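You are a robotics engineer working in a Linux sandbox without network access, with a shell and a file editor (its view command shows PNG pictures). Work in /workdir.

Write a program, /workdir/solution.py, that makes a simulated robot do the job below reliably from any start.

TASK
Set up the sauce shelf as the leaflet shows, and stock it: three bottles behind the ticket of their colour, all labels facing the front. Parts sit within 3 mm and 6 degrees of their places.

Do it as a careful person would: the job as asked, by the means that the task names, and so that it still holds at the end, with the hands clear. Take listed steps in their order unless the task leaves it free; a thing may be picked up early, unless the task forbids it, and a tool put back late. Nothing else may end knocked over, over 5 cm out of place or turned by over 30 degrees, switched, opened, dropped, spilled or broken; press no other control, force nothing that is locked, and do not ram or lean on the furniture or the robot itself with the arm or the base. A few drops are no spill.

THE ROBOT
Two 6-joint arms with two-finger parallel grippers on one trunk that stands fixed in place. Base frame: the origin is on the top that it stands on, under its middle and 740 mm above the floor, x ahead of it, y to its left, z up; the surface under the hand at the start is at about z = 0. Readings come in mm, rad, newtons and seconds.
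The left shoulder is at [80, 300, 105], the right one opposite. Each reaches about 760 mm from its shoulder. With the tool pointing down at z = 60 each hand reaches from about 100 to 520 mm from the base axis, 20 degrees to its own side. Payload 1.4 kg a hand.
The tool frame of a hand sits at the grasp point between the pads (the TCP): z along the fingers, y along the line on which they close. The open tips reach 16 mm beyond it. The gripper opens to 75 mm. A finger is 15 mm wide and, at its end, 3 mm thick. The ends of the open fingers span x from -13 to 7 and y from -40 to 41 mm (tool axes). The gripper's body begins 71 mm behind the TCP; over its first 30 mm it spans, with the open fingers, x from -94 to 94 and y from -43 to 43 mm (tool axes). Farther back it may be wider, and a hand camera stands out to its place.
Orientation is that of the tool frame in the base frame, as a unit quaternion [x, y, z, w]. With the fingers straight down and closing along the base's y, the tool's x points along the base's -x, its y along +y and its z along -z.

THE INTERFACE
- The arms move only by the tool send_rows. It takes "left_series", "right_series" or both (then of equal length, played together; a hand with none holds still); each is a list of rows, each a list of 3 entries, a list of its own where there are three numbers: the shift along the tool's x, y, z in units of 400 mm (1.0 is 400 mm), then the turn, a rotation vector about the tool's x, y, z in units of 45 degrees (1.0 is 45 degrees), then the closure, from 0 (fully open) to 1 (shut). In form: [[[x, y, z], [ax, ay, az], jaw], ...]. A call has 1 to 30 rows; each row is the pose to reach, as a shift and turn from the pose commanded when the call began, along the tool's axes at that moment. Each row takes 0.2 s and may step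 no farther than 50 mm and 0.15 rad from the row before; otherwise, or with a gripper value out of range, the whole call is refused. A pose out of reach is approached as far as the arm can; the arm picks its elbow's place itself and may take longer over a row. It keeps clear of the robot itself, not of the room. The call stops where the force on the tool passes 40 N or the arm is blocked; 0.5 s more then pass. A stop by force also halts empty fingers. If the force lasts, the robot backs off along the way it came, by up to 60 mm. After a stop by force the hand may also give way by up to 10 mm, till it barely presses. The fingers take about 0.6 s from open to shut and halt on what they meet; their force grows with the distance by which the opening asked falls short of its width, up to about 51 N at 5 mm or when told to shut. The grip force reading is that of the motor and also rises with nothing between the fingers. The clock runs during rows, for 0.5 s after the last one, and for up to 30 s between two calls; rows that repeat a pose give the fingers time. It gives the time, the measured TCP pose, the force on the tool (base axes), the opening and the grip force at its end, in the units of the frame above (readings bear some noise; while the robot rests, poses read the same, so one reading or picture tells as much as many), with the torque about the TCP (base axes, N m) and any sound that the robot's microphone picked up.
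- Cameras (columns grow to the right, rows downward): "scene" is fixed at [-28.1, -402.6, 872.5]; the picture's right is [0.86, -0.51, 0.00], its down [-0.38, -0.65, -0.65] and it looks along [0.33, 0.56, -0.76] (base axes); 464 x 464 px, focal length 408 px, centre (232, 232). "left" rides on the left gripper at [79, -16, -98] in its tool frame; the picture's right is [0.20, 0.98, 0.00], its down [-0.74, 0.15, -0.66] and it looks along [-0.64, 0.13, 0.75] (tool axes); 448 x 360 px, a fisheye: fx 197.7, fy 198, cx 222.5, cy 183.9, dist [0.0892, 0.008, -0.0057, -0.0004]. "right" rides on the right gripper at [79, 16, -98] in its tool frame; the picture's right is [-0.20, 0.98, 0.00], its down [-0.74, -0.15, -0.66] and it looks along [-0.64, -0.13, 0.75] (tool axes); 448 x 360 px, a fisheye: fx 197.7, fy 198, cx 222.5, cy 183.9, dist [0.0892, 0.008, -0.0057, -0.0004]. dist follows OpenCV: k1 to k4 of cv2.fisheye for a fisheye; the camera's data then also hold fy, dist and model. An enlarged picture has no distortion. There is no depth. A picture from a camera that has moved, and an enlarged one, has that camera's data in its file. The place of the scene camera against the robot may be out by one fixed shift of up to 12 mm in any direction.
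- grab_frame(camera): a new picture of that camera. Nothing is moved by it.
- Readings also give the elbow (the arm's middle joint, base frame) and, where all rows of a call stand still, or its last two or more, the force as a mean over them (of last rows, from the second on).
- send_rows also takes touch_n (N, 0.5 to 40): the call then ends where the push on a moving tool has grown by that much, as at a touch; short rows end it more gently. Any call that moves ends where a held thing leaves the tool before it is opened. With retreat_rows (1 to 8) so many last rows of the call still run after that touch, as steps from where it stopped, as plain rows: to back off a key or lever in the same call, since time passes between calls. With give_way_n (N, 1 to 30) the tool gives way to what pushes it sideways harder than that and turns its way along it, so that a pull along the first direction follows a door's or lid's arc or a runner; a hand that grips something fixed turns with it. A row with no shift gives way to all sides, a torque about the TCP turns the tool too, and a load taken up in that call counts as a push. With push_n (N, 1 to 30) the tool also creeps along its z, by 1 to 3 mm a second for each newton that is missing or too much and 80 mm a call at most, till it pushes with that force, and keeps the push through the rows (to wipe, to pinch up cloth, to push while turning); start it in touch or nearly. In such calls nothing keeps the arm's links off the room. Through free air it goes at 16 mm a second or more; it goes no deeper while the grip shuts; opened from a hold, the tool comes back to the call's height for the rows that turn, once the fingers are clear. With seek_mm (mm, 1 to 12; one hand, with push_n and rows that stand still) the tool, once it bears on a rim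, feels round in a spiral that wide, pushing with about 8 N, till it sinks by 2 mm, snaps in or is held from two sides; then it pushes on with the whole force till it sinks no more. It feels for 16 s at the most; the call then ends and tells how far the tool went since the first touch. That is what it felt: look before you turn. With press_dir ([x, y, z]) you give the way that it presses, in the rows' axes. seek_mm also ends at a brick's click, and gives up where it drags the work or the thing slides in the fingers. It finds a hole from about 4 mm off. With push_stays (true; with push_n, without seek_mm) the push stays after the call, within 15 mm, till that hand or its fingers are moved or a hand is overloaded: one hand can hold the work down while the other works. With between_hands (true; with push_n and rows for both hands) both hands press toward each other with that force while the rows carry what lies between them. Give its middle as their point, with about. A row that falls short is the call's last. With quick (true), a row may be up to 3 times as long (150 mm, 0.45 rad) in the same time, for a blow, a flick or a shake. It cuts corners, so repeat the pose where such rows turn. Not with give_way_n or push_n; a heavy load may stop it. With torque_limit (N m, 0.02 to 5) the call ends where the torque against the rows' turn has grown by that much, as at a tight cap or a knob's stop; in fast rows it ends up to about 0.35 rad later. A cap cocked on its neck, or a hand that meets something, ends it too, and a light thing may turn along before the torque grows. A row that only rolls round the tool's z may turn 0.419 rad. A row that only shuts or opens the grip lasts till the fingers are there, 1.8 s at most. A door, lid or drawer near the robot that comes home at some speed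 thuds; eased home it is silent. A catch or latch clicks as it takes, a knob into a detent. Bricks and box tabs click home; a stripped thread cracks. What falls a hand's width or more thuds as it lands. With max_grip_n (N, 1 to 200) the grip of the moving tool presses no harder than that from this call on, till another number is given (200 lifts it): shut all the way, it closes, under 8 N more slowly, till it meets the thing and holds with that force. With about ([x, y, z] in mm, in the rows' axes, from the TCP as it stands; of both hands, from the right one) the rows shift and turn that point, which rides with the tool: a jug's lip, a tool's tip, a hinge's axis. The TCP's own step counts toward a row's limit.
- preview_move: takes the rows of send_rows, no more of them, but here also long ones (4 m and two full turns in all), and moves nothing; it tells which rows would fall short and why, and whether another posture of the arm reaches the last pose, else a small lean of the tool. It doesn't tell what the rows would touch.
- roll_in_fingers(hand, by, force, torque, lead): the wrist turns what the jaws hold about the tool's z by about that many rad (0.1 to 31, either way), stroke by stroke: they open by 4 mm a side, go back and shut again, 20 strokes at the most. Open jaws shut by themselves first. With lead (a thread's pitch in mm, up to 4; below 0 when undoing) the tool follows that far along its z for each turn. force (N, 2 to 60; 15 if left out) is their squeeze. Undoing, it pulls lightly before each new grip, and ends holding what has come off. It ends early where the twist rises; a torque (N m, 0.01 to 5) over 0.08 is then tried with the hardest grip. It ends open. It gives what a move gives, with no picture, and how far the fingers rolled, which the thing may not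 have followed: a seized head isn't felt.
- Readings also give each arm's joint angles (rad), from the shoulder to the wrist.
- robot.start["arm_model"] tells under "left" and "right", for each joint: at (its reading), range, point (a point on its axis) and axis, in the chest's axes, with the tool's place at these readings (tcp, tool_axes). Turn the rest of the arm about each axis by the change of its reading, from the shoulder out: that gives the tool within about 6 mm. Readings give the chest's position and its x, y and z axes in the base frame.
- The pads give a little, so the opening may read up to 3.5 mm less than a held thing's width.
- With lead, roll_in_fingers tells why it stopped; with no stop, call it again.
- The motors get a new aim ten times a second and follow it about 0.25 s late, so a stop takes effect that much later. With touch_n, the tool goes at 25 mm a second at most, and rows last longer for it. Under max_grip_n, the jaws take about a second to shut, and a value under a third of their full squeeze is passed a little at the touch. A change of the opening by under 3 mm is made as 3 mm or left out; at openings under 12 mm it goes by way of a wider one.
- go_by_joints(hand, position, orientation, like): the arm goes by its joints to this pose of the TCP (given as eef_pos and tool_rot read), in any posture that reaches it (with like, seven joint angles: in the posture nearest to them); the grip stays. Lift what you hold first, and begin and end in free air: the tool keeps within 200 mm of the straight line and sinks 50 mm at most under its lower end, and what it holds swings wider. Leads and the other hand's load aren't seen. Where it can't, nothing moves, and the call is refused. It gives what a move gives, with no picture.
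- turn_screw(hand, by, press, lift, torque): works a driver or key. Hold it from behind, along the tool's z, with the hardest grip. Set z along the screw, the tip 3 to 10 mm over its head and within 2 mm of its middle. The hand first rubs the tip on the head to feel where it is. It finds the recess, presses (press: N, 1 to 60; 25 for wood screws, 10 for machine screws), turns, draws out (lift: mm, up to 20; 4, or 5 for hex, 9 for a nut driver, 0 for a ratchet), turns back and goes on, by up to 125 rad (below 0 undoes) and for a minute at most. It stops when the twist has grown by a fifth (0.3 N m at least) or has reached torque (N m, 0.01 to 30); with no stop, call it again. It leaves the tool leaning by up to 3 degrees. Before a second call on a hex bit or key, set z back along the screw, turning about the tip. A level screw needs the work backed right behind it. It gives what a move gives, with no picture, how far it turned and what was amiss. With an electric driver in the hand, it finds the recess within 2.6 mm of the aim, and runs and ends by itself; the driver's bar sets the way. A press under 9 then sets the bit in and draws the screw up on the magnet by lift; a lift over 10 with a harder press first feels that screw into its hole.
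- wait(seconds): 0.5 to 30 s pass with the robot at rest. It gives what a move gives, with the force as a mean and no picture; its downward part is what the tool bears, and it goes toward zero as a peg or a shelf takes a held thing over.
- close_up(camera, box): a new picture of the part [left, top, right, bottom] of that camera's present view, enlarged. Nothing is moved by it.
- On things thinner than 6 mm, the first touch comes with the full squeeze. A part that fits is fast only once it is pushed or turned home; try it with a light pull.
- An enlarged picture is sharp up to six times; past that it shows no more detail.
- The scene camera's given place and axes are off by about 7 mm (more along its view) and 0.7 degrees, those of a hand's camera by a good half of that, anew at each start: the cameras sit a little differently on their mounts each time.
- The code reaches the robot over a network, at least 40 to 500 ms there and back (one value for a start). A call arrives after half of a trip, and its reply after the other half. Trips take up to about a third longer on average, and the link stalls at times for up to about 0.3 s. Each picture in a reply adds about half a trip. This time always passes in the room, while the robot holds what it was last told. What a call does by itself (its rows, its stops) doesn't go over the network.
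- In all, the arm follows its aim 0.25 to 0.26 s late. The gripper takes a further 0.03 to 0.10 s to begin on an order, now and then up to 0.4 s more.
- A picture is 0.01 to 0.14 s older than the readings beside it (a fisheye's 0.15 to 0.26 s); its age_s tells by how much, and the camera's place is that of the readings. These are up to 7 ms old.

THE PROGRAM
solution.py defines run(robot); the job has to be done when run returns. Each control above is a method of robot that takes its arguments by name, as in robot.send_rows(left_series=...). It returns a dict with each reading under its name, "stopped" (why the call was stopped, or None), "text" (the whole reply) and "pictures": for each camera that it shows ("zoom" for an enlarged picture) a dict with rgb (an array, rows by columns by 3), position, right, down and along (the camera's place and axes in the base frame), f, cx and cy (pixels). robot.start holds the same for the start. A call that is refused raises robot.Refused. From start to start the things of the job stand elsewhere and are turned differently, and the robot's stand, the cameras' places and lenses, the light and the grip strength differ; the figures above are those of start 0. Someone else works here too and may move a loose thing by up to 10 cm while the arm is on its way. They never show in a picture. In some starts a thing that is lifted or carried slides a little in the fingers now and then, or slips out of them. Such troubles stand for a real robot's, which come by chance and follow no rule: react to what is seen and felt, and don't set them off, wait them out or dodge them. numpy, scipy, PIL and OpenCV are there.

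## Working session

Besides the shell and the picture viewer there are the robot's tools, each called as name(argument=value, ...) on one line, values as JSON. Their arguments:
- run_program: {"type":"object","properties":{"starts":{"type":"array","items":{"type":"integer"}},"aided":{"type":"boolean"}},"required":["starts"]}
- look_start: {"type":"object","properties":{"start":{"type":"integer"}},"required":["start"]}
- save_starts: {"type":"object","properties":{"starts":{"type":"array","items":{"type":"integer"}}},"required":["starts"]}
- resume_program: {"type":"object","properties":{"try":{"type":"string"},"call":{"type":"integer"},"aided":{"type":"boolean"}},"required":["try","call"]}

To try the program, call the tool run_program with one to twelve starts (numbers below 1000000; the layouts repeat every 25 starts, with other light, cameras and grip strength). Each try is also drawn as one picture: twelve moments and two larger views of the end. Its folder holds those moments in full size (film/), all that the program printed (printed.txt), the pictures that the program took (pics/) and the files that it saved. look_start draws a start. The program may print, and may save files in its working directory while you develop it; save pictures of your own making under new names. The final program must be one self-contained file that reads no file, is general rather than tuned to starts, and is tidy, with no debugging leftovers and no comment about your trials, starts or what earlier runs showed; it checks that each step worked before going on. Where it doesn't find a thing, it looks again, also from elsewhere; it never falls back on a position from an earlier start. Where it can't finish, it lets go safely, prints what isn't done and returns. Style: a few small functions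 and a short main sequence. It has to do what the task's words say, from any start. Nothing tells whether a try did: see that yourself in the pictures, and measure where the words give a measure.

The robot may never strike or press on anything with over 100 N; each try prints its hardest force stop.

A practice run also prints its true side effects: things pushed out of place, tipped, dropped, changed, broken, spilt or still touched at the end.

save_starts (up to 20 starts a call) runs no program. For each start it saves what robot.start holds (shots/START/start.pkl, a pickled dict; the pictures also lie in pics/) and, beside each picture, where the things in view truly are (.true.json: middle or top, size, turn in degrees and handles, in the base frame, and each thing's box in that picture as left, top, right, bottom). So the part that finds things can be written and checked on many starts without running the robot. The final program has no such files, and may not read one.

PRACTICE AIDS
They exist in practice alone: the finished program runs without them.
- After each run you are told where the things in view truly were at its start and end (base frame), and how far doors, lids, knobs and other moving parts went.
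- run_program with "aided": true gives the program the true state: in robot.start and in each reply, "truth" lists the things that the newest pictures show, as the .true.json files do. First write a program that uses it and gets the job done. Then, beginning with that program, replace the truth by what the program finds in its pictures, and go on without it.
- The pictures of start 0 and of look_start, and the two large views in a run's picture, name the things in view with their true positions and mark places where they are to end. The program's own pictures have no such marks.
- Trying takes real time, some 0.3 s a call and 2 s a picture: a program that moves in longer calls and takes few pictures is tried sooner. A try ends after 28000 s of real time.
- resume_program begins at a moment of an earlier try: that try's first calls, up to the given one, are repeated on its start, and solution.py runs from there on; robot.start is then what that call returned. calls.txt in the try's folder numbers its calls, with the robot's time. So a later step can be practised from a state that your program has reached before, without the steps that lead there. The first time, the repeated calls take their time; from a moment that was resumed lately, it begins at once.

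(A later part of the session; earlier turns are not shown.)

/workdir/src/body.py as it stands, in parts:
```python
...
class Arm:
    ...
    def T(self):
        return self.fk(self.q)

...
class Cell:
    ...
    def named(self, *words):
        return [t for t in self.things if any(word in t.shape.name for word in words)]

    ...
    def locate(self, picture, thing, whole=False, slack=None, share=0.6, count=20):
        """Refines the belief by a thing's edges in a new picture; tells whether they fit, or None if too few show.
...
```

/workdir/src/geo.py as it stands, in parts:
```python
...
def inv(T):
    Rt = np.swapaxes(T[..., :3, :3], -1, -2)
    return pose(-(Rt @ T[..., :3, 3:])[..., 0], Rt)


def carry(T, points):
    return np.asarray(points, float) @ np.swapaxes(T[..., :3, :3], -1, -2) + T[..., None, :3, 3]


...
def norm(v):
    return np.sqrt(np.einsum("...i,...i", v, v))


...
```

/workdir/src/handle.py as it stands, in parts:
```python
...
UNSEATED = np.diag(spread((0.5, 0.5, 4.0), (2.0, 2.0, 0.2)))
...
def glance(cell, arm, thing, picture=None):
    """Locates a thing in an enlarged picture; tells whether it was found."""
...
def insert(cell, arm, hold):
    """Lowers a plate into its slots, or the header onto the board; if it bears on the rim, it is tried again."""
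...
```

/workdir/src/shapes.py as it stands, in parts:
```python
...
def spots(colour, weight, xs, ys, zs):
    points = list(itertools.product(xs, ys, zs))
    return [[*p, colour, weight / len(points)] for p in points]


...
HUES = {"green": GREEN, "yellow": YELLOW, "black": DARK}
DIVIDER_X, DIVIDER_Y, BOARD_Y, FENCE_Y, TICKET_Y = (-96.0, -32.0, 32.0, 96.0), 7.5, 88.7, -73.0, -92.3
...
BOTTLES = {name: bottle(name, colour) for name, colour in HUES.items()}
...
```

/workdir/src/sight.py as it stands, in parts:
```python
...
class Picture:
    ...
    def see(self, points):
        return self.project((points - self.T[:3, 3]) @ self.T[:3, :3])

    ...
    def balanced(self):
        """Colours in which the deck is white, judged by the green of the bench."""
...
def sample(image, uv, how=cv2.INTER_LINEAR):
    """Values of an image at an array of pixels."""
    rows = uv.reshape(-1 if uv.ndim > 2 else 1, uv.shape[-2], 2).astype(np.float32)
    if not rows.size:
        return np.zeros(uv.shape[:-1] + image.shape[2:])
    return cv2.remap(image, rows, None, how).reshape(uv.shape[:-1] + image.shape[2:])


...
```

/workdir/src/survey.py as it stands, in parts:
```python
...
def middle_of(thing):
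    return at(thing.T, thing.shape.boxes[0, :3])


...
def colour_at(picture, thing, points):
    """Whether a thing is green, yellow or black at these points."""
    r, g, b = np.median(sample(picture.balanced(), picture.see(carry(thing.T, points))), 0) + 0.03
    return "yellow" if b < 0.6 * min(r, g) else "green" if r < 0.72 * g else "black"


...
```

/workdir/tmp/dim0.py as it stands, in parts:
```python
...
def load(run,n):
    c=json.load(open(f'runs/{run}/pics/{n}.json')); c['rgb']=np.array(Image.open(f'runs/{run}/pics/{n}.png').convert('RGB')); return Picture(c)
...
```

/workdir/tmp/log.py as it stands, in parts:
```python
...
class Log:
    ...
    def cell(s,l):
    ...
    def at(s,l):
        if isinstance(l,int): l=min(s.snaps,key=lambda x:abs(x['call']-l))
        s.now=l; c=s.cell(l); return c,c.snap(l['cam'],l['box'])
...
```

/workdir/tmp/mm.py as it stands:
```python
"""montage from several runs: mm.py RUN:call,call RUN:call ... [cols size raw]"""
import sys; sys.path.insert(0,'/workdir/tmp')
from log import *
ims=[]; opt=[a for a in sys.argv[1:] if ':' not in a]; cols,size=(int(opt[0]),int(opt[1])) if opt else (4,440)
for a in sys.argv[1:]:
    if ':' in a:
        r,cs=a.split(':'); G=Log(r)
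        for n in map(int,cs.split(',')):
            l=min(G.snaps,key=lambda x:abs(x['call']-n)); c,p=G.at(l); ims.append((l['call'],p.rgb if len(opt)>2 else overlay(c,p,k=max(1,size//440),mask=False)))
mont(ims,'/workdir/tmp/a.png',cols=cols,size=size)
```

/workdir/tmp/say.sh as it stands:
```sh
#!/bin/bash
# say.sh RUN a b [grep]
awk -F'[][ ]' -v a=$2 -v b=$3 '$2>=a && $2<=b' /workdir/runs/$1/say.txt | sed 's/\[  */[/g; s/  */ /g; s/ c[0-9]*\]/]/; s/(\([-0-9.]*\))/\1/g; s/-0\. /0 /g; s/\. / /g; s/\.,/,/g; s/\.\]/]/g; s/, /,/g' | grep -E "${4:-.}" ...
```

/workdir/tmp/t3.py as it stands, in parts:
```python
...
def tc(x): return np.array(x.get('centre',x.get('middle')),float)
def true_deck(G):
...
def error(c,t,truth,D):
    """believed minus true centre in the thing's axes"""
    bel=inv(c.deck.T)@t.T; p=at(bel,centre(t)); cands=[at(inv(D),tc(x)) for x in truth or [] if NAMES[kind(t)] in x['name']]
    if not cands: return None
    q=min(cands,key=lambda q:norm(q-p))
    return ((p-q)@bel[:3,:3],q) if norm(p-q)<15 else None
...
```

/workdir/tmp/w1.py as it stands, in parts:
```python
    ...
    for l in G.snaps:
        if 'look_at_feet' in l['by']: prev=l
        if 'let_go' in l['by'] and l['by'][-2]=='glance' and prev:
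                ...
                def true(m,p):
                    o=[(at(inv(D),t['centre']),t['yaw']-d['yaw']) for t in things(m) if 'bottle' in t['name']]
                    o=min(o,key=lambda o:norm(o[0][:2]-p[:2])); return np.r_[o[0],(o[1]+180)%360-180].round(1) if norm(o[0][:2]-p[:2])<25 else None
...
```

View /workdir/tmp/a.png

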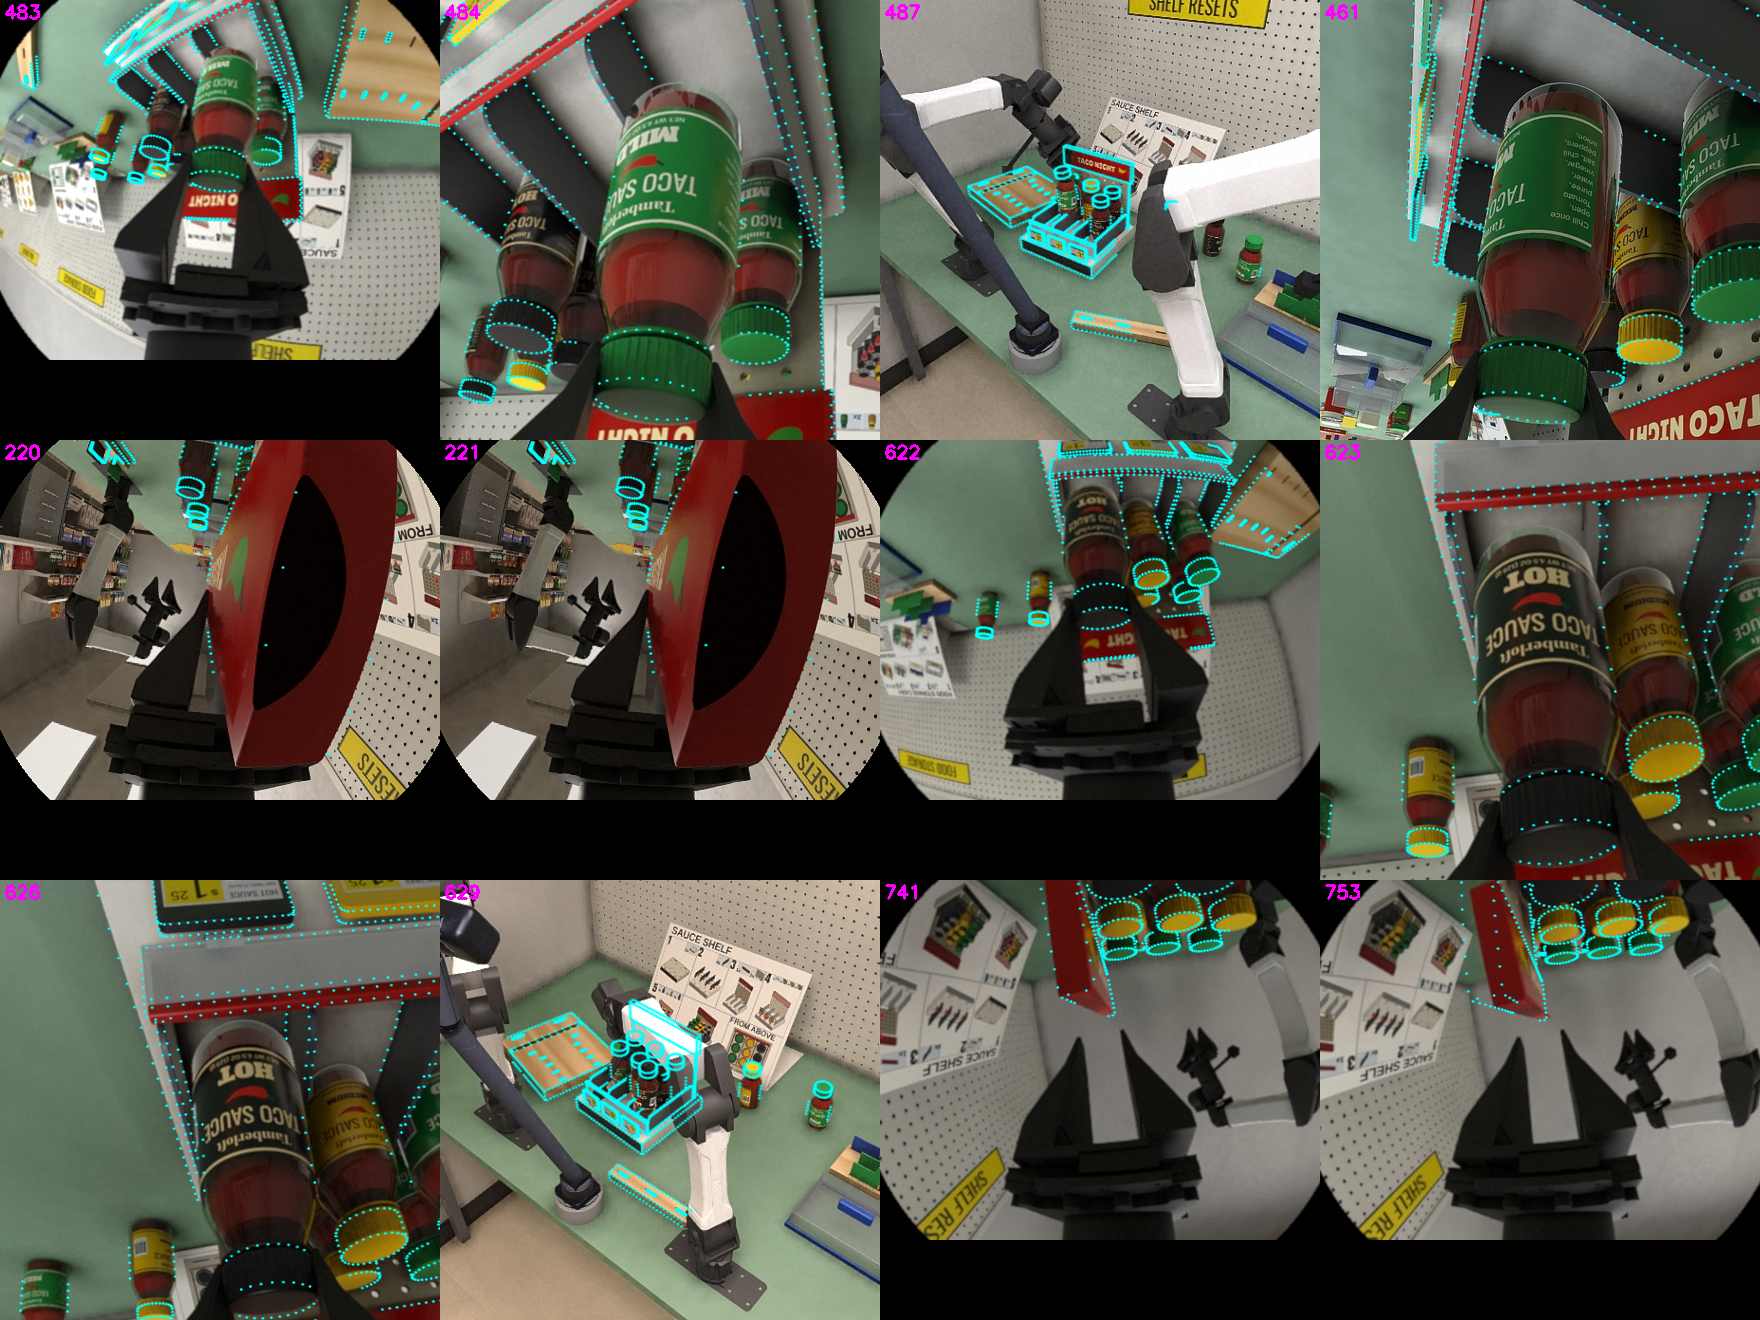

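```bash
cd /workdir && cat > tmp/w2.py <<'EOF'
"""true header lean over time and believed, during straighten"""
import sys; sys.path.insert(0,'/workdir/tmp')
from t3 import *
for run in sys.argv[1:]:
    G=Log(run); D=true_deck(G); S=[l for l in G.L if 'state' in l]; out=[]; last=None
    for l,n in zip(S,S[1:]):
        if l['kind']!='snap' or not l['truth']: continue
        h=[at(inv(D),tc(x)) for x in l['truth'] if x['name']=='header sign' and abs(tc(x)[2]-197)<2]
        st='straighten' in l['by'] or ('go_and_see' in l['by'] and l['call']>0.85*S[-1]['call'])
        if h and norm(h[0][:2]-(0,BOARD_Y))<12:
            y=round(h[0][1]-BOARD_Y)
            if st:
                c=G.cell(n); b=at(inv(c.deck.T),middle_of(c.named('header')[0]))[1]-BOARD_Y; out.append(f"{l['call']}:S{y}/{b:.1f}")
            elif y!=last: out.append(f"{l['call']}:{y}")
            last=y
    print(run,' '.join(out))
EOF
python tmp/w2.py 024_start{16,17,21,24,7,4,9,3}
```

```text
024_start16 240:1 568:S1/2.3 594:S1/2.2 595:S1/2.2 619:S1/2.3 641:S1/2.4 642:S1/2.1 643:S1/-0.3 653:S1/0.8 654:S1/1.1 655:S1/0.9
024_start17 231:0 407:5 608:S5/-0.0 633:S5/3.4 634:S5/4.0 635:S5/0.7 646:S0/1.5 647:S0/2.0 648:S0/1.0 659:S0/1.4 660:S0/1.8 661:S0/1.2 679:S0/0.5 680:S0/0.5 688:-1
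024_start21 339:2 372:-2 376:0 519:1 661:S1/0.1 682:S1/0.1 683:S1/0.1 709:S1/0.1 732:S1/0.1 755:S1/1.0 756:S1/1.0 757:S1/1.2
024_start24 260:0 264:1 613:S1/0.1 630:S1/0.2 650:S1/0.2 651:S1/0.2 677:S1/-0.6 678:S1/-0.7 679:S1/-0.2 691:S1/3.8 692:S1/3.8
024_start7 263:6 415:2 476:5 483:3 651:6 673:1 1080:S1/2.1 1092:6 1100:S6/2.1 1124:S6/2.1 1146:S6/2.1 1169:S6/2.1 1187:S6/2.1 1208:S6/2.1 1231:S6/6.2 1232:S6/6.3 1233:S6/-0.0 1244:S1/1.4 1245:S1/1.2 1246:S1/1.0
024_start4 243:0 449:1 568:S1/1.2 590:S1/1.1 614:S1/1.1 630:S1/1.1 654:S1/0.4 655:S1/0.4 656:S1/0.5
024_start9 322:-1 326:0 714:S0/-0.4 715:S0/-0.4 739:S0/-5.0 740:S0/-5.3 741:S0/-0.6 751:S-1/6.4 752:S-1/6.2 753:S-1/5.8 766:S-1/-5.6 767:S-1/-5.9 768:S-1/-0.9 778:S-1/-6.2 779:S-1/-6.4 780:S-1/-1.1 791:S-2/-1.1 792:S-2/-2.2 793:S-2/-1.8
024_start3 265:0 663:5 673:0
```

```bash
cd /workdir && tmp/say.sh 024_start21 280 375 "PLAN|HELD|swoop|lower|feet|SETBACK|SITS|NO" | cut -c1-120 | awk 'NR<26 || NR>62'
```

```text
[280 487s] swoop [[-3.0,0.0,16.8],[-3.0,1.0,17.4]] [2 -7 18 5 -12 -3]
[281 488s] lower 5.0 [[-4.6,3.4,20.6],[-4.6,3.7,15.7]]
[282 491s] swoop [[-2.9,-0.7,17.9],[-2.9,-0.3,16.9]] [2 -5 13 15 -13 -6]
[283 493s] lower 5.0 [[-4.3,1.3,21.6],[-4.4,1.5,15.3]]
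[284 496s] swoop [[3.4,-0.6,16.4],[3.4,-1.0,16.2]] [-1 -6 12 20 -9 1]
[285 498s] swoop [[5.5,-0.6,17.6],[5.5,-0.1,17.8]] [-1 -4 15 14 -9 -6]
[286 500s] lower 5.0 [[4.0,1.2,18.6],[3.9,1.8,14.6]]
[287 503s] swoop [[-4.5,0.1,17.3],[-4.5,-0.2,17.0]] [-1 0 9 18 -9 -5]
[288 503s] locate board NO [(17,0.93),(20,0.94)] [0 0 -0] [0 0 0]
[288 503s] feet [[-4.6,0.1,17.7],[-4.6,-0.2,16.8]]
[289 505s] lower 5.0 [[-5.6,2.1,19.4],[-5.6,1.4,15.0]]
[290 507s] swoop [[-0.7,2.3,17.3],[-0.7,2.5,15.9]] [1 -2 5 20 -14 0]
[291 510s] swoop [[-0.1,4.7,17.1],[-0.1,3.4,17.7]] [0 -4 14 15 -4 -3]
[292 512s] swoop [[-0.7,1.1,16.2],[-0.7,1.6,15.8]] [0 -6 13 19 -8 -3]
[293 514s] lower 5.0 [[-1.6,2.1,14.2],[-1.6,2.7,11.0]]
[294 517s] swoop [[0.1,-2.2,16.6],[0.1,-2.5,16.1]] [0 -2 4 20 -8 2]
[295 519s] swoop [[-0.6,-1.1,16.4],[-0.6,-0.7,16.4]] [0 -7 11 17 -10 1]
[296 522s] swoop [[0.8,-0.5,17.3],[0.8,-1.3,18.2]] [0 -5 18 5 -3 -3]
[297 524s] lower 5.0 [[-1.8,2.4,19.1],[-1.8,1.5,15.0]]
[298 526s] swoop [[3.9,-1.8,16.6],[3.8,-0.8,16.0]] [-3 -5 13 11 -7 1]
[299 529s] swoop [[5.2,3.4,16.2],[5.2,2.3,16.3]] [-1 -6 14 14 -2 1]
[300 532s] swoop [[5.4,1.4,17.5],[5.4,1.0,16.3]] [0 0 1 20 -3 4]
[301 534s] lower 5.0 [[3.9,3.1,19.6],[3.9,2.8,14.7]]
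[302 536s] swoop [[3.7,-0.5,17.3],[3.7,0.2,17.0]] [0 -7 11 17 -6 3]
[303 536s] locate board NO [(18,0.85),(17,0.91)] [0 0 -0] [0 0 0]
[338 613s] lower -2.0 [[-4.0,3.8,3.2],[-4.0,2.3,4.0]]
[339 613s] locate board NO [(11,1.0),(11,1.0)] [0 0 0] [0 0 0]
[339 613s] feet [[-3.9,3.8,3.3],[-3.9,2.3,3.9]]
[341 618s] swoop [[-6.0,-3.1,16.7],[-6.0,-1.8,16.6]] [-1 -10 8 7 -5 -2]
[342 620s] swoop [[-4.4,-1.6,17.3],[-4.4,-2.0,17.1]] [-1 -6 3 9 -4 -0]
[343 622s] lower 5.0 [[-6.9,1.1,21.4],[-6.9,0.9,15.9]]
[343 622s] SETBACK the header did not go in
[346 626s] PLAN header [('r',1.0,([61,-0,21]),68,12,([0,0])),('r',0.68,([61,-0,21]),68,12,([-16,64]))]
[351 632s] swoop [[-1.7,1.5,15.9],[-1.7,1.8,15.5]] [0 -10 8 3 -1 -0]
[352 632s] locate board NO [(18,1.0),(17,1.0)] [0 0 0] [0 0 -0]
[352 632s] feet [[-1.7,1.5,15.8],[-1.7,1.8,15.6]]
[353 635s] swoop [[-0.2,1.2,15.8],[-0.2,0.6,16.0]] [-1 -10 6 7 4 -1]
[354 638s] swoop [[0.1,-2.1,15.8],[0.1,-1.4,15.8]] [-1 -9 3 6 -2 2]
[355 640s] lower 5.0 [[-0.6,0.4,18.9],[-0.6,0.8,14.8]]
[356 642s] swoop [[0.9,0.4,15.9],[0.9,0.3,16.2]] [1 -9 3 3 -3 1]
[357 642s] locate board NO [(17,0.93),(17,0.93)] [0 0 -0] [0 0 -0]
[357 642s] feet [[1.0,0.4,15.9],[1.0,0.3,16.2]]
[358 644s] lower 5.0 [[-0.8,2.4,15.4],[-0.8,2.3,12.0]]
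[359 647s] swoop [[0.3,-0.4,17.5],[0.3,-1.1,17.0]] [0 -3 -6 11 0 7]
[360 647s] locate board NO [(18,0.92),(17,0.91)] [0 0 0] [0 0 -0]
[360 647s] feet [[0.2,-0.4,17.5],[0.2,-1.1,17.0]]
[361 650s] swoop [[-0.5,-1.8,19.2],[-0.5,-0.4,18.4]] [0 -2 -1 7 -6 4]
[362 652s] swoop [[-0.5,2.1,16.1],[-0.5,1.5,16.6]] [0 -7 8 3 -1 0]
[363 654s] lower 5.0 [[-1.5,5.2,14.2],[-1.6,4.1,11.3]]
[364 656s] swoop [[2.5,0.5,17.1],[2.5,0.7,16.4]] [2 -7 5 8 -4 0]
[365 659s] swoop [[2.1,-0.9,16.6],[2.1,-0.4,16.6]] [1 -9 9 5 -6 0]
[366 662s] swoop [[3.5,-0.1,16.6],[3.5,-0.7,16.5]] [0 -2 -3 12 -2 0]
[367 663s] lower 5.0 [[0.9,3.5,19.7],[0.9,2.4,14.9]]
[368 666s] swoop [[-3.5,-0.2,16.0],[-3.5,0.3,16.2]] [-1 -7 4 9 -3 -1]
[369 666s] locate board NO [(18,0.78),(17,0.98)] [0 0 -0] [0 0 -0]
[369 666s] feet [[-3.5,-0.2,16.1],[-3.5,0.3,16.1]]
[370 668s] lower 5.0 [[-2.9,-0.9,8.2],[-2.9,-0.6,8.1]]
[371 669s] lower -2.0 [[-2.2,0.3,2.7],[-2.2,0.2,2.3]]
[372 669s] locate board NO [(11,0.88),(12,0.89)] [0 0 0] [0 0 0]
[372 669s] feet [[-2.2,0.3,2.5],[-2.2,0.2,2.3]]
```

```bash
cd /workdir && cat > tmp/w3.py <<'EOF'
"""per insertion: attempts and believed-minus-true error at looks"""
import sys; sys.path.insert(0,'/workdir/tmp')
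from t3 import *
import re
name=sys.argv[1]
for run in sys.argv[2:]:
    G=Log(run); D=true_deck(G); S=[l for l in G.L if 'state' in l]; out=[]
    for l,n in zip(S,S[1:]):
        if l['kind']=='snap' and 'look_at_feet' in l['by'] and l['truth']:
            c=G.cell(n if n['kind']=='snap' and False else n); c0=G.cell(l)
            for s,a in c0.arms.items():
                if a.held and name in a.held.shape.name:
                    G.now=l; c,p=G.at(l); t=c.arms[s].held
                    par=c.named('board')[0] if name=='header' else c.deck
                    ok=c.locate(p,par,whole=True,slack=UNSEATED if par.parent else None); glance(c,c.arms[s],t,p)
                    e=error(c,t,l['truth'],D); eb=error(c,par,l['truth'],D) if name=='header' else None
                    if e: out.append(f"{l['call']}{s[0]}{'' if ok else '!'}{e[0].round(1)}"+(f"b{eb[1][1]-BOARD_Y:.1f}/{eb[0][1]:.1f}" if eb else ''))
    print(run,len(out),re.sub(r'\s+',' ',' '.join(out[:5]+out[5:][-3:])).replace('[ ','[').replace(' ]',']'))
EOF
python tmp/w3.py header 024_start{16,17,21,24,7,4,9,3}; python tmp/v4.py 024_start{16,17,21,24,7,4,9,3} | cut -c1-200 | tail -40
```

```text
024_start16 3 230r[-1.1 1. 0.7]b-0.1/0.2 235r[-1.7 1.6 2.]b0.0/0.8 240r![-0.5 1.9 1.1]b0.9/-0.1
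024_start17 2 224l[-0.7 -0.8 -0.2]b0.5/-0.9 227l[-0.7 -0.1 -1.6]b-0.5/-0.0
024_start21 15 242r![-3.4 -0.2 2.3]b0.0/-0.1 247r![-3.4 0.7 3.1]b1.0/-1.1 252r![-2.9 1.6 1.6]b1.0/-1.1 261r![-3.4 1. 3.]b1.0/-1.1 274r![-2.6 0.9 2.3]b2.0/-2.1 360r![-2.7 1.9 1.9]b0.0/-0.1 369r![-3.3 0.9 1.7]b1.0/-1.1 372r![-3.1 2.1 2.1]b0.0/-0.1
024_start24 5 237r[-2.1 0.4 -1.]b0.7/-0.3 242r[-1.8 1. -2.]b0.7/-0.3 247r[-2. 1. -3.7]b0.7/-0.3 256r![-1.5 1.7 1.1]b-0.5/0.8 260r![-2.1 1.3 2.8]b-0.3/0.7
024_start7 46 263r![-3.9 -0.9 7.9]b-2.4/-2.6 268r[-2.4 0.2 5.4]b1.6/0.8 273r[-1.7 1.2 3.9]b0.6/-0.0 281r[-1.5 1.4 4.3]b0.6/0.1 296r[-1.6 1.1 4.5]b0.6/0.0 661r[-1.5 1.6 6.]b-0.4/-0.5 670r[-1.9 0.4 6.]b0.6/0.4 673r[-1.8 0.5 4.5]b0.6/0.4
024_start4 3 233r[-0. 1.5 1.6]b0.6/0.1 238r[-0.5 1.4 -0.7]b0.6/0.1 243r![-0.4 2.5 1.]b0.6/0.1
024_start9 8 243l[4.1 2.9 -1.8]b0.2/-0.1 248l![3.8 2.6 -2.3]b0.2/-0.1 251l[3.4 2.6 -1.5]b0.2/0.1 260l![4.5 2.4 -1.4]b0.2/0.1 276l![4. 2.9 -1.3]b1.2/-0.9 290l[4.2 3.3 -2.1]b0.2/0.1 307l![4. 2.8 -2.1]b0.2/0.1 322l![3.4 2.7 -1.7]b-0.7/1.1
024_start3 2 260r[-2.4 0.3 2.2]b0.3/0.2 265r![-2.6 0.8 2.4]b0.3/0.2
divider [1, 1, 1, 1, 1, 1, 2, 2, 2, 2, 2, 2, 2, 2, 2, 2, 2, 3, 3, 3, 3, 3, 3, 3, 3, 3, 3, 3, 4, 4, 5, 6]
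fence [1, 1, 2, 2, 3, 3, 6, 6, 10, 56]
ticket [1, 2, 2, 2, 2, 2, 2, 2, 2, 2, 3, 3, 3, 3, 3, 3, 3, 3, 3, 3, 3, 3, 4, 4, 4, 6, 7, 7]
start21 board   l bend 1.03 at [-30  96] lean 10 seen 4/4 swoops 1 lowers 1  0.3
start24 board   l bend 1.28 at [  0 119] lean 50 seen 2/4 swoops 2 lowers 1  0.
start4  board   l bend 1.14 at [ -2 117] lean 50 seen 2/4 swoops 2 lowers 1  -0.9
start16 board   l bend 1.36 at [  0 117] lean 40 seen 2/4 swoops 3 lowers 1  0.1
start17 board   l bend 1.71 at [ -1 118] lean 30 seen 3/4 swoops 3 lowers 1  0.3
start3  board   l bend 1.41 at [  0 120] lean 30 seen 3/4 swoops 3 lowers 1  0.
start7  board   l bend 1.00 at [-60  92] lean 9 seen 4/4 swoops 3 lowers 1  0.1
start9  board   l bend 1.21 at [ -1 121] lean 51 seen 2/4 swoops 3 lowers 1  0.
start7  fence   l bend 1.87 at [ 4 24] lean 18 seen 4/4 swoops 10 lowers 5  -0.2
start7  fence   l bend 1.93 at [ 1 24] lean 18 seen 4/4 swoops 56 lowers 27 FAIL 
start17 header  l bend 1.42 at [-1 49] lean 30 seen 1/2 swoops 1 lowers 1  0.1
start3  header  r bend 0.96 at [60 46] lean 80 seen 2/2 swoops 3 lowers 1  -0.2
start16 header  r bend 1.39 at [ 0 48] lean 70 seen 2/2 swoops 6 lowers 2  0.2
start4  header  r bend 0.75 at [62 44] lean 80 seen 2/2 swoops 6 lowers 2  0.1
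start21 header  r bend 1.17 at [61 21] lean 68 seen 2/2 swoops 11 lowers 5  -0.1
start7  header  r bend 0.52 at [89 23] lean 88 seen 2/2 swoops 13 lowers 5  -0.1
start24 header  r bend 0.90 at [59 40] lean 79 seen 2/2 swoops 14 lowers 5  -0.
start9  header  l bend 1.08 at [-1 49] lean 60 seen 1/2 swoops 52 lowers 20  0.8
start21 header  r bend 1.19 at [60 21] lean 69 seen 2/2 swoops 64 lowers 27 FAIL 
start7  header  r bend 0.55 at [88 22] lean 90 seen 2/2 swoops 71 lowers 27 FAIL 
start7  header  r bend 0.54 at [88 23] lean 89 seen 2/2 swoops 72 lowers 27 FAIL 
start7  header  r bend 0.54 at [88 23] lean 90 seen 2/2 swoops 74 lowers 27 FAIL 
start16 ticket  l bend 2.21 at [-9 25] lean 20 seen 2/2 swoops 7 lowers 3  -0.7
start3  ticket  l bend 1.30 at [ 0 24] lean 10 seen 2/2 swoops 7 lowers 4  0.5
```

```bash
cd /workdir && tmp/say.sh 024_start7 240 270 "PLAN|HELD|feet|locate"| cut -c1-130; python tmp/mm.py 024_start21:288,339,372 024_start7:263,415,651,800 024_start3:263
```

```text
[240 440s] locate header ok [(80,0.94),(79,0.94)] [0 0.2 -0.1] [-0.1 0.1 0.1]
[242 444s] HELD gap 11.2 [-0.2 -0.3 1.6 0.3 -0.1 0 ]
[247 454s] locate header ok [(52,1.0),(53,0.98)] [0.1 0.2 0.3] [0.6 0 -0.2]
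[250 462s] locate header ok [(97,0.89),(95,0.8)] [0.4 -0.1 2.2] [0.5 0.8 0.3]
[252 465s] HELD gap 11.2 [-0.7 0 -1.3 0.1 0 -0.1]
[257 476s] PLAN header [('r',1.0,([88,0,23]),90,12,([0,0])),('r',0.21,([88,0,23]),90,12,([16,23]))]
[259 480s] locate board ok [(43,0.65),(45,0.66)] [-1.8 -3.8 -1.3] [0.3 0.1 -1 ]
[260 480s] locate header ok [(55,0.96),(55,0.98)] [0.1 0.5 1.1] [0.3 0.3 0 ]
[263 485s] locate board NO [(31,0.34),(31,0.46)] [0 0 0] [0 0 -0]
[263 485s] locate header NO [(36,0.27),(35,0.28)] [0 0 0] [0 0 -0]
[263 485s] feet [[-0.5,5.1,8.8],[-0.5,3.1,9.2]]
[268 495s] locate board ok [(50,0.83),(50,0.83)] [1 -0.6 0.9] [0.5 -1.1 -0.2]
[268 495s] locate header ok [(62,0.95),(62,0.95)] [0 0 -0.1] [0 -0.1 0 ]
[268 495s] feet [[-2.9,-4.2,18.4],[-2.9,-2.2,20.4]]
```

View /workdir/tmp/a.png

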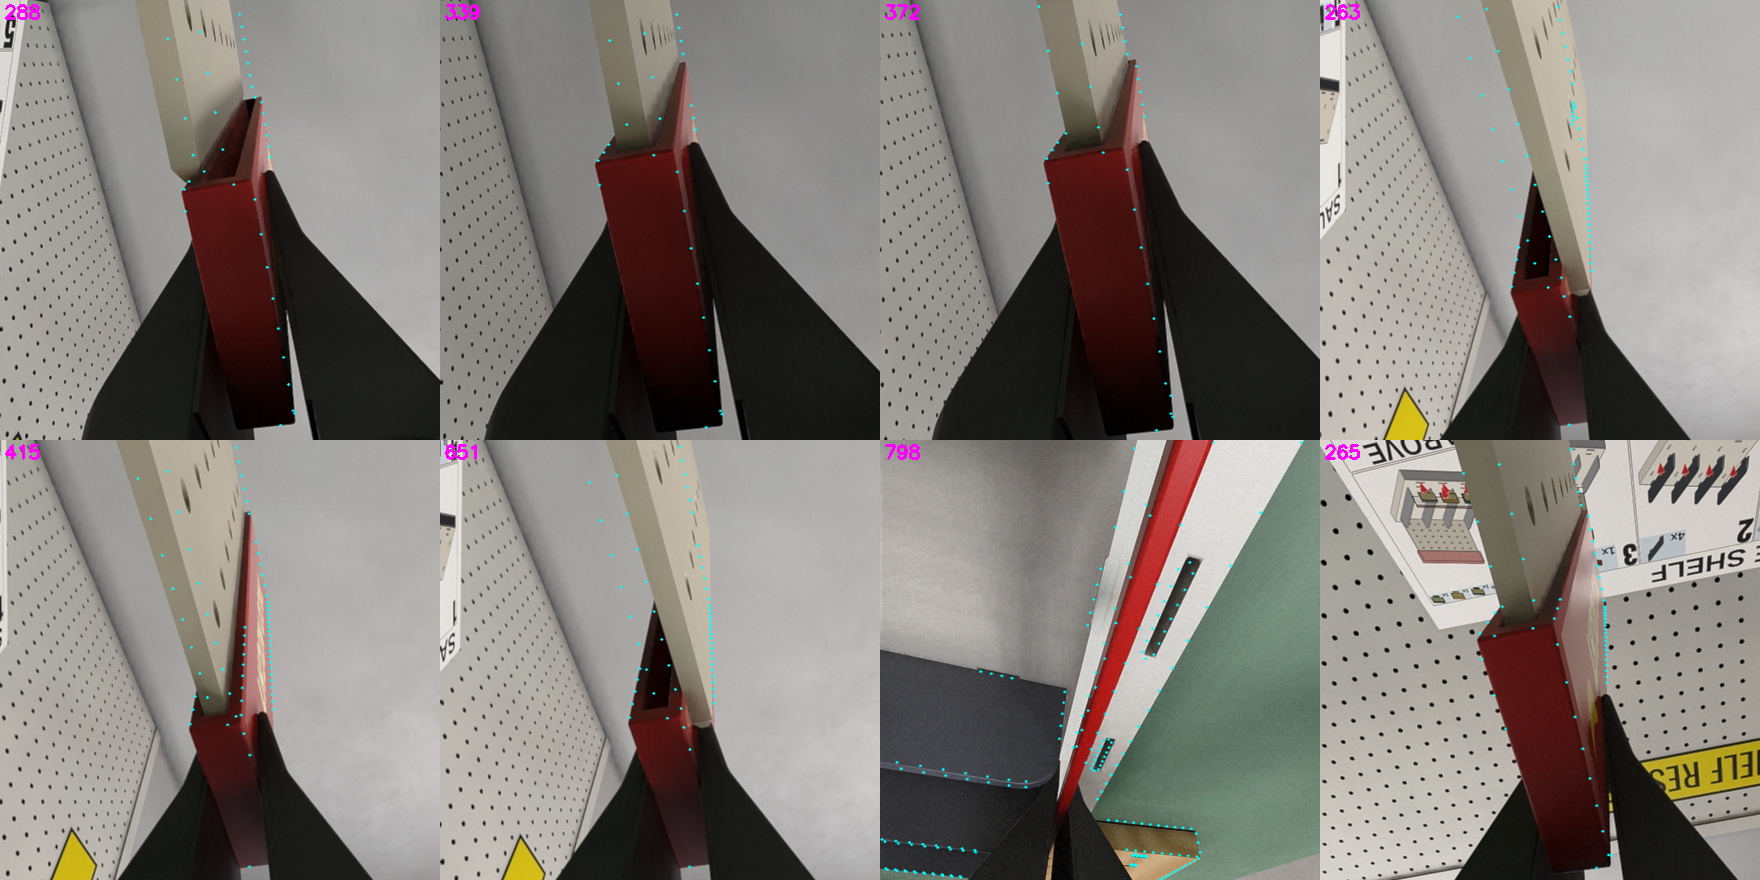

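```bash
cd /workdir && cat src/room.py; sed -n 1,110p src/sight.py
```

```text
from label import *

# For each sphere of an arm: the room that it needs, and how much any further room counts.
SIZES = np.diff([0, *GROUPS, GROUPS[-1] + LINKS[-1][2]])
NEED, WORTH = np.repeat([[2, 2, 8, 10, 8, 14, 14, 12, 12], [1, 1, 1, 1, 1, 6, 2, 1, 1]], SIZES, 1)
FAR, APART = 25.0, 34.0
SWING = np.array([400.0, 400.0, 350.0, 220.0, 180.0, 120.0])
RAISED = ((-0.3, 1.47, 1.42), (0.0, 1.15, 1.45), (0.25, 0.95, 1.45), (-0.2, 1.15, 1.45), (-0.6, 1.9, 1.45), (-0.65, 2.25, 1.4))
Load = namedtuple("Load", "shape in_hand")


def from_boxes(local, half, radius):
    """How far points, given from the middles of boxes, lie from them."""
    out = abs(local) - half
    side = norm(np.maximum(out[..., :2] + radius[..., None], 0)) - radius
    return np.hypot(np.maximum(side, 0), np.maximum(out[..., 2], 0))


def distances(points, T, boxes):
    """How far points lie from the nearest of the boxes at pose T."""
    return from_boxes(carry(inv(T), points)[..., None, :] - boxes[:, :3], boxes[:, 3:6], boxes[:, 6]).min(-1)


def from_segment(points, a, b):
    along = (b - a)[..., None, :]
    points = points - a[..., None, :]
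    share = np.clip((points * along).sum(-1) / (along * along).sum(-1), 0, 1)
    return norm(points - share[..., None] * along)


def is_round(shape):
    return shape.boxes[0, 6] > 0


def outline(shape):
    """Some points on a shape's edges, or round its rims."""
    if is_round(shape):
        return np.array([(x, y, z) for r, z in ((25, 0), (25, 28), (25, 56), (25, 84), (CAP_RADIUS, 118))
                         for x, y in arc(0, 0, r, np.arange(0, 360, 30))])
    points = shape.edges[:, :3]
    return points[np.unique(np.round(points / 16), axis=0, return_index=True)[1]]


def with_slide(points):
    """The points of a load, and its lowest ones once more, as if it had slid down in the fingers."""
    return np.vstack([points, points[points[:, 2] < points[:, 2].min() + 14] - 10 * UP])


def arm_boxes(arm, q):
    """An arm as an obstacle to the other one."""
    centres, radii = arm.balls(q, arm.opening)
    keep = np.r_[0:GROUPS[1]:5, GROUPS[1]:len(radii)]
    radii = radii[keep] + np.where(keep < GROUPS[1], 14, APART)
    return np.eye(4), np.c_[centres[keep], radii, radii, 0.85 * radii, radii]


class Room:
    """Tells how much room an arm has to spare in the cell as it is now."""

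    def __init__(self, cell, arm, gap, load=None, skip=(), other_at=None):
        self.arm, self.gap, self.load = arm, gap, load
        self.points = carry(load.in_hand, with_slide(outline(load.shape))) if load else np.zeros((0, 3))
        other = cell.other(arm)
        solids = [(t.T, t.shape.boxes) for t in cell.things if t not in skip and t is not arm.held]
        solids += [*cell.bounds.values(), arm_boxes(other, other.q if other_at is None else other_at)]
        self.axes = np.vstack([np.tile(T[:3, :3], (len(boxes), 1, 1)) for T, boxes in solids])
        self.middle = np.vstack([carry(T, boxes[:, :3]) for T, boxes in solids])
        self.size = np.vstack([boxes[:, 3:] for _, boxes in solids])
        self.reach = (abs(self.axes) @ self.size[:, :3, None])[..., 0] + FAR

    def __call__(self, Q):
        return np.concatenate([np.zeros(0)] + [self.spare(Q[i:i + 40]) for i in range(0, len(Q), 40)])

    def spare(self, Q):
        centres, radii = self.arm.balls(Q, self.gap)
        centres = np.concatenate([centres, carry(self.arm.fk(Q), self.points)], 1)
        radii, worth = np.pad(radii + NEED, (0, len(self.points))), np.r_[WORTH, np.ones(len(self.points))]
        room = np.minimum(centres[..., 2] - radii, FAR)
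        low, high = centres.min(0) - radii[:, None], centres.max(0) + radii[:, None]
        ball, solid = (abs((low + high)[:, None] / 2 - self.middle) < (high - low)[:, None] / 2 + self.reach).all(2).nonzero()
        if len(ball):
            local = (centres[:, ball].swapaxes(0, 1) - self.middle[solid, None]) @ self.axes[solid]
            far = from_boxes(local, self.size[solid, None, :3], self.size[solid, 3:]) - radii[ball, None]
            balls_near, first = np.unique(ball, return_index=True)
            room[:, balls_near] = np.minimum(room[:, balls_near], np.minimum.reduceat(far, first).T)
        own, hand = chain(self.arm.side, Q)[1], np.r_[:GROUPS[4], len(NEED):len(radii)]
        for a, b, radius in ((own[:, 0] * [1, 1, 0], own[:, 0], 50), (own[:, 0], own[:, 1], 45)):
            room[:, hand] = np.minimum(room[:, hand], from_segment(centres[:, hand], a, b) - radii[hand] - radius)
        return (room * worth).min(1)


def way_length(a, b):
    return norm((a - b) * SWING)


def route(room, start, end, rng, efforts=(250, 500, 1000)):
    """Joint positions that lead from start to end with room to spare, or None."""
    arm, ends = room.arm, np.array([start, end])
    at_ends = np.minimum(room(ends) - 1.5, 4.0)

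    def free(Q):
        fits = room(Q) >= np.minimum((at_ends + 0.15 * way_length(Q[:, None], ends)).min(1), 18.0)
        if room.load:
            upright = (arm.fk(np.vstack([ends, Q])) @ room.load.in_hand)[:, 2, 2]
            fits &= upright[2:] > min(0.75, upright[:2].min() - 0.1)
        return fits

    def joined(a, b):
        Q = np.linspace(a, b, int(way_length(a, b) / 10) + 2)
        return free(Q[1::5]).all() and free(Q).all()

    if joined(start, end):
        return [end]
    first = arm.fk(start)
    line = [first @ twist(untwist(inv(first) @ arm.fk(end)) * share) for share in np.linspace(0, 1, 7)]
    line = arm.ik(np.array([raised(T, height) for T in line for height in (0, 40, 90)]))[0]
    over = [np.r_[q[0], posture + arm.error[1:4], q[4:]] for q in np.linspace(start, end, 4) for posture in RAISED]
    for count in efforts:
        along = np.clip(rng.uniform(-0.5, 1.5, (count, 1)), 0, 1)
        noise = rng.normal([0, -0.7, -0.1, 0.2, 0, 0], 0.8, (count, 6)) * rng.uniform(0.04, 0.5, (count, 1))
        nodes = np.clip(start + along * (end - start) + noise, LOW + 0.06 + arm.error, HIGH - 0.06 + arm.error)
        nodes = np.vstack([line, over, nodes])
        nodes = nodes[(arm.ik(arm.fk(nodes))[1] > 0.03) & (abs(arm.ik(arm.fk(nodes))[0] - nodes) < 0.01).all(1)]
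        nodes = np.vstack([ends, nodes[free(nodes)][:20 + count // 4]])
        cost, known = way_length(nodes[:, None], nodes) + 40, set()
        for _ in range(count):
            before = dijkstra(csr_matrix(cost), indices=0, return_predecessors=True)[1]
            if before[1] < 0:
                break
            path = [1]
            while path[0]:
                path.insert(0, before[path[0]])
            for i, j in zip(path, path[1:]):
                if (i, j) not in known and not joined(nodes[i], nodes[j]):
                    cost[i, j] = cost[j, i] = 0
                    for k in (i, j):
                        cost[k] *= 1.02 ** (k > 1)
                    break
                known.add((i, j))
            else:
                return list(nodes[path[1:]])
    return None
from belief import *

SWELL = 0.2
BENCH_COLOUR = np.array([0.5, 0.625, 0.55])


class Picture:
    """A picture with its lens; T is the best estimate of where it was taken from."""

    def __init__(self, data, camera):
        self.rgb, self.camera, self.T = np.asarray(data["rgb"]), camera, camera.T
        self.f = np.array([data["f"], data.get("fy", data["f"])])
        self.centre = np.array([data["cx"], data["cy"]]) - 0.5
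        self.dist = data.get("dist")
        self.smooth = cv2.GaussianBlur(self.rgb.astype(np.float32), (0, 0), 0.5)
        self.clear = np.ones(self.rgb.shape[:2], np.uint8)
        if self.dist is not None:
            self.clear = cv2.circle(self.clear * 0, tuple(int(v) for v in self.centre), 226, 1, -1)
        self.clear[:2] = self.clear[-2:] = self.clear[:, :2] = self.clear[:, -2:] = 0

    def project(self, P):
        """Pixels of points in the camera's frame."""
        if self.dist is None:
            return np.clip(P[..., :2] / np.maximum(P[..., 2:], 1e-3) * self.f + self.centre, -9000, 9000)
        r = norm(P[..., :2]) + 1e-9
        angle = np.minimum(np.arctan2(r, P[..., 2]), 1.5)
        scale = angle * np.polyval([*self.dist[::-1], 1], angle * angle) / r
        return P[..., :2] * scale[..., None] * self.f + self.centre

    def shrunk(self, factor):
        small, size = copy.copy(self), (np.array(self.clear.shape[::-1]) / factor).astype(int)
        scale = size / self.clear.shape[::-1]
        small.f, small.centre = self.f * scale, (self.centre + 0.5) * scale - 0.5
        small.smooth, small.clear = (cv2.resize(image, size, interpolation=cv2.INTER_AREA) for image in (self.smooth, self.clear))
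        return small

    def see(self, points):
        return self.project((points - self.T[:3, 3]) @ self.T[:3, :3])

    def mask(self, centres, radii):
        """Marks the hull of some spheres as hidden."""
        corners = np.array(list(itertools.product((-0.65, 0.65), repeat=3)))
        P = carry(inv(self.T), (centres[:, None] + radii[:, None, None] * corners).reshape(-1, 3))
        if (P[:, 2] > 15).any():
            hull = cv2.convexHull(self.project(P[P[:, 2] > 15]).astype(np.int32))
            cv2.fillConvexPoly(self.clear, hull, 0)

    def shows(self, uv):
        return sample(self.clear, uv, cv2.INTER_NEAREST) > 0

    def balanced(self):
        """Colours in which the deck is white, judged by the green of the bench."""
        rgb = cv2.GaussianBlur(self.rgb.astype(np.float32), (0, 0), 0.6)
        r, g, b = np.moveaxis(rgb + 4, 2, 0)
        bench = (g > 1.08 * r) & (g < 1.7 * r) & (g > 1.03 * b) & (g < 1.55 * b) & (g > 55)
        if bench.mean() > 0.08:
            self.camera.white = np.percentile(rgb[bench], 60, axis=0) / BENCH_COLOUR
        return rgb / self.camera.white.astype(np.float32)

    def colours(self):
        """How well each pixel fits each of the colours that spots can have."""
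        r, g, b = np.moveaxis(self.balanced() + 0.04, 2, 0)
        red, blue, top = np.log(r / g), np.log(b / g), np.maximum(np.maximum(r, g), b)
        plain = ramp(red, -0.16, -0.1) * ramp(red, 0.22, 0.14) * ramp(blue, -0.3, -0.18)
        around = cv2.morphologyEx(g, cv2.MORPH_CLOSE, np.ones((9, 9)))
        return [plain * ramp(g, 0.55, 0.7),
                ramp(red, 0.1, 0.18) * ramp(red, 0.65, 0.5) * ramp(blue, -0.15, -0.25) * ramp(blue, -1.0, -0.8),
                ramp(red, 0.45, 0.7),
                ramp(top, 0.55, 0.4) * ramp(abs(red), 0.35, 0.2) * ramp(abs(blue), 0.5, 0.3),
                ramp(red, -0.42, -0.6),
                ramp(blue, -0.7, -1.0) * ramp(red, 0.5, 0.35) * ramp(red, -0.3, -0.15),
                ramp(red, -0.08, -0.14) * ramp(red, -0.5, -0.38) * ramp(g, 0.22, 0.32),
                ramp(around - g, 0.05, 0.3) * ramp(around, 0.65, 0.8)]


def sample(image, uv, how=cv2.INTER_LINEAR):
    """Values of an image at an array of pixels."""
    rows = uv.reshape(-1 if uv.ndim > 2 else 1, uv.shape[-2], 2).astype(np.float32)
    if not rows.size:
        return np.zeros(uv.shape[:-1] + image.shape[2:])
    return cv2.remap(image, rows, None, how).reshape(uv.shape[:-1] + image.shape[2:])


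def behind(points, eye, T, boxes, margin):
    """Which points are hidden from the eye by boxes at pose T."""
    a = carry(inv(T), points)
    d = at(inv(T), eye) - a
    a = (a + d * (1.5 / norm(d))[:, None])[:, None] - boxes[:, :3]
    half = boxes[:, 3:6] + [margin, margin, min(margin, 0.0)] - np.outer(boxes[:, 6], [0.1, 0.1, 0])
    with np.errstate(divide="ignore", invalid="ignore"):
        t1, t2 = (-half - a) / d[:, None], (half - a) / d[:, None]
    enter, leave = np.minimum(t1, t2).max(2), np.maximum(t1, t2).min(2)
    return ((enter < leave) & (leave > 0) & (enter < 1)).any(1)


def edges_in_view(picture, things, C, around):
    """The things' edge samples that show from C; around holds all things' poses in that frame.

    A last column tells which of them are outlines, which are nearly always seen."""
    E = np.vstack([np.c_[carry(around[t], t.shape.edges[:, :3]),
                         (t.shape.edges[:, 3:12].reshape(-1, 3) @ around[t][:3, :3].T).reshape(-1, 9),
                         t.shape.edges[:, 12], np.full(len(t.shape.edges), i)] for i, t in enumerate(things)])
    eye = inv(C)[:3, 3]
    to_eye = (eye - E[:, :3]) / norm(eye - E[:, :3])[:, None]
    first, second = (E[:, 6:9] * to_eye).sum(1), (E[:, 9:12] * to_eye).sum(1)
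    seen = np.choose(E[:, 12].astype(int), [(first > 0) | (second > 0), first * second < 0, first > 0.2])
    seen &= (abs((E[:, 3:6] * to_eye).sum(1)) < 0.97) & picture.shows(picture.project(carry(C, E[:, :3])))
    for other, T in around.items():
        own = E[:, 13] == (things.index(other) if other in things else -1)
        for these, margin in ((seen & ~own, 1.0), (seen & own, -0.4 - other.shape.boxes[0, 6] / 5)):
```

```bash
cd /workdir && cat > tmp/w4.py <<'EOF'
"""cap colours at confirm_bottle"""
import sys; sys.path.insert(0,'/workdir/tmp')
from t3 import *
rows=[]
for run in sys.argv[1:]:
    G=Log(run); S=[l for l in G.L if 'state' in l]
    tr=json.load(open(glob.glob(f'/workdir/shots/{G.number%25}/pics/*scene*.true.json')[0])) if 0 else None
    for l,n in zip(S,S[1:]):
        if l['kind']=='snap' and 'confirm_bottle' in l['by']:
            c,p=G.at(l); bs=c.named('bottle')
            b=min(bs,key=lambda b:norm(p.see(carry(b.T,[(0,0,59)]))[0]-np.array(p.rgb.shape[1::-1])/2))
            if not c.locate(p,b,share=0.68): continue
            near=[x['name'] for x in l['truth'] or [] if 'bottle' in x['name'] and norm(tc(x)[:2]-b.T[:2,3])<15]
            name=near[0].split()[0] if near else 'hot?'
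            top=np.median(sample(p.balanced(),p.see(carry(b.T,BOTTLES['green'].spots[:9,:3]))),0)
            e=at(inv(b.T),p.T[:3,3]); a=np.arctan2(e[1],e[0])+np.linspace(-.7,.7,9)
            pts=np.array([(18.7*np.cos(x),18.7*np.sin(x),z) for x in a for z in (107,110,113)])
            side=np.median(sample(p.balanced(),p.see(carry(b.T,pts))),0)
            el=np.degrees(np.arctan2(e[2]-110,norm(e[:2])))
            rows.append((run,l['call'],name,top,side,el,colour_at(p,b,BOTTLES['green'].spots[:9,:3])))
pickle.dump(rows,open('/workdir/tmp/caps.pkl','wb'))
for name in ('mild','medium','hot?'):
    R=[r for r in rows if r[2]==name]; print(name,len(R),{k:sum(r[6]==k for r in R) for k in HUES})
    f=lambda v:(v+.03)
    key=(lambda r:-f(r[3])[2]/f(r[3])[:2].min()) if name=='medium' else (lambda r:-f(r[3])[0]/f(r[3])[1]) if name=='mild' else (lambda r:min(f(r[3])[0]/f(r[3])[1],f(r[3])[2]/f(r[3])[:2].min()))
    for r in sorted(R,key=key)[:7]: print('  ',r[0],r[1],r[3].round(2),r[4].round(2),round(r[5]),r[6])
EOF
ls runs | grep "^02[1-4]" | tr '\n' ' '; python tmp/w4.py $(ls runs | grep "^02[34]")
```

```text
021_start4 022_start4 023_start0 023_start1 023_start14 023_start15 023_start2 023_start3 023_start5 023_start7 024_start16 024_start17 024_start21 024_start24 024_start3 024_start4 024_start7 024_start9 mild 46 {'green': 46, 'yellow': 0, 'black': 0}
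   024_start3 91 [0.41 0.72 0.51] [0.09 0.25 0.11] 43 green
   024_start17 79 [0.27 0.65 0.39] [0.08 0.26 0.12] 57 green
   023_start14 93 [0.3  0.74 0.43] [0.1  0.37 0.16] 25 green
   023_start14 84 [0.22 0.57 0.31] [0.14 0.37 0.18] 51 green
   023_start1 82 [0.25 0.65 0.35] [0.08 0.25 0.11] 28 green
   023_start5 79 [0.31 0.82 0.46] [0.12 0.37 0.17] 29 green
   024_start7 80 [0.28 0.74 0.41] [0.15 0.53 0.24] 42 green
medium 46 {'green': 0, 'yellow': 45, 'black': 1}
   024_start3 93 [0.67 0.72 0.5 ] [0.31 0.27 0.03] 31 black
   023_start14 99 [0.87 0.89 0.45] [0.72 0.61 0.07] 47 yellow
   023_start7 84 [0.98 0.99 0.46] [0.67 0.55 0.05] 39 yellow
   024_start3 87 [0.89 0.89 0.39] [0.46 0.38 0.06] 40 yellow
   024_start3 1255 [0.95 0.95 0.41] [0.41 0.32 0.05] 18 yellow
   024_start3 92 [1.16 1.12 0.48] [0.61 0.49 0.13] 40 yellow
   023_start14 91 [0.92 0.94 0.36] [0.58 0.48 0.06] 40 yellow
hot? 42 {'green': 0, 'yellow': 0, 'black': 42}
   024_start9 96 [0.24 0.26 0.26] [0.07 0.1  0.07] 57 black
   023_start7 85 [0.32 0.34 0.35] [0.18 0.23 0.2 ] 64 black
   024_start3 100 [0.23 0.24 0.25] [0.13 0.17 0.15] 60 black
   024_start16 74 [0.52 0.55 0.58] [0.2  0.22 0.2 ] 65 black
   023_start2 82 [0.24 0.25 0.25] [0.08 0.09 0.06] 28 black
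   023_start2 86 [0.23 0.24 0.24] [0.08 0.08 0.07] 26 black
   023_start15 76 [0.21 0.22 0.23] [0.09 0.1  0.09] 37 black
```

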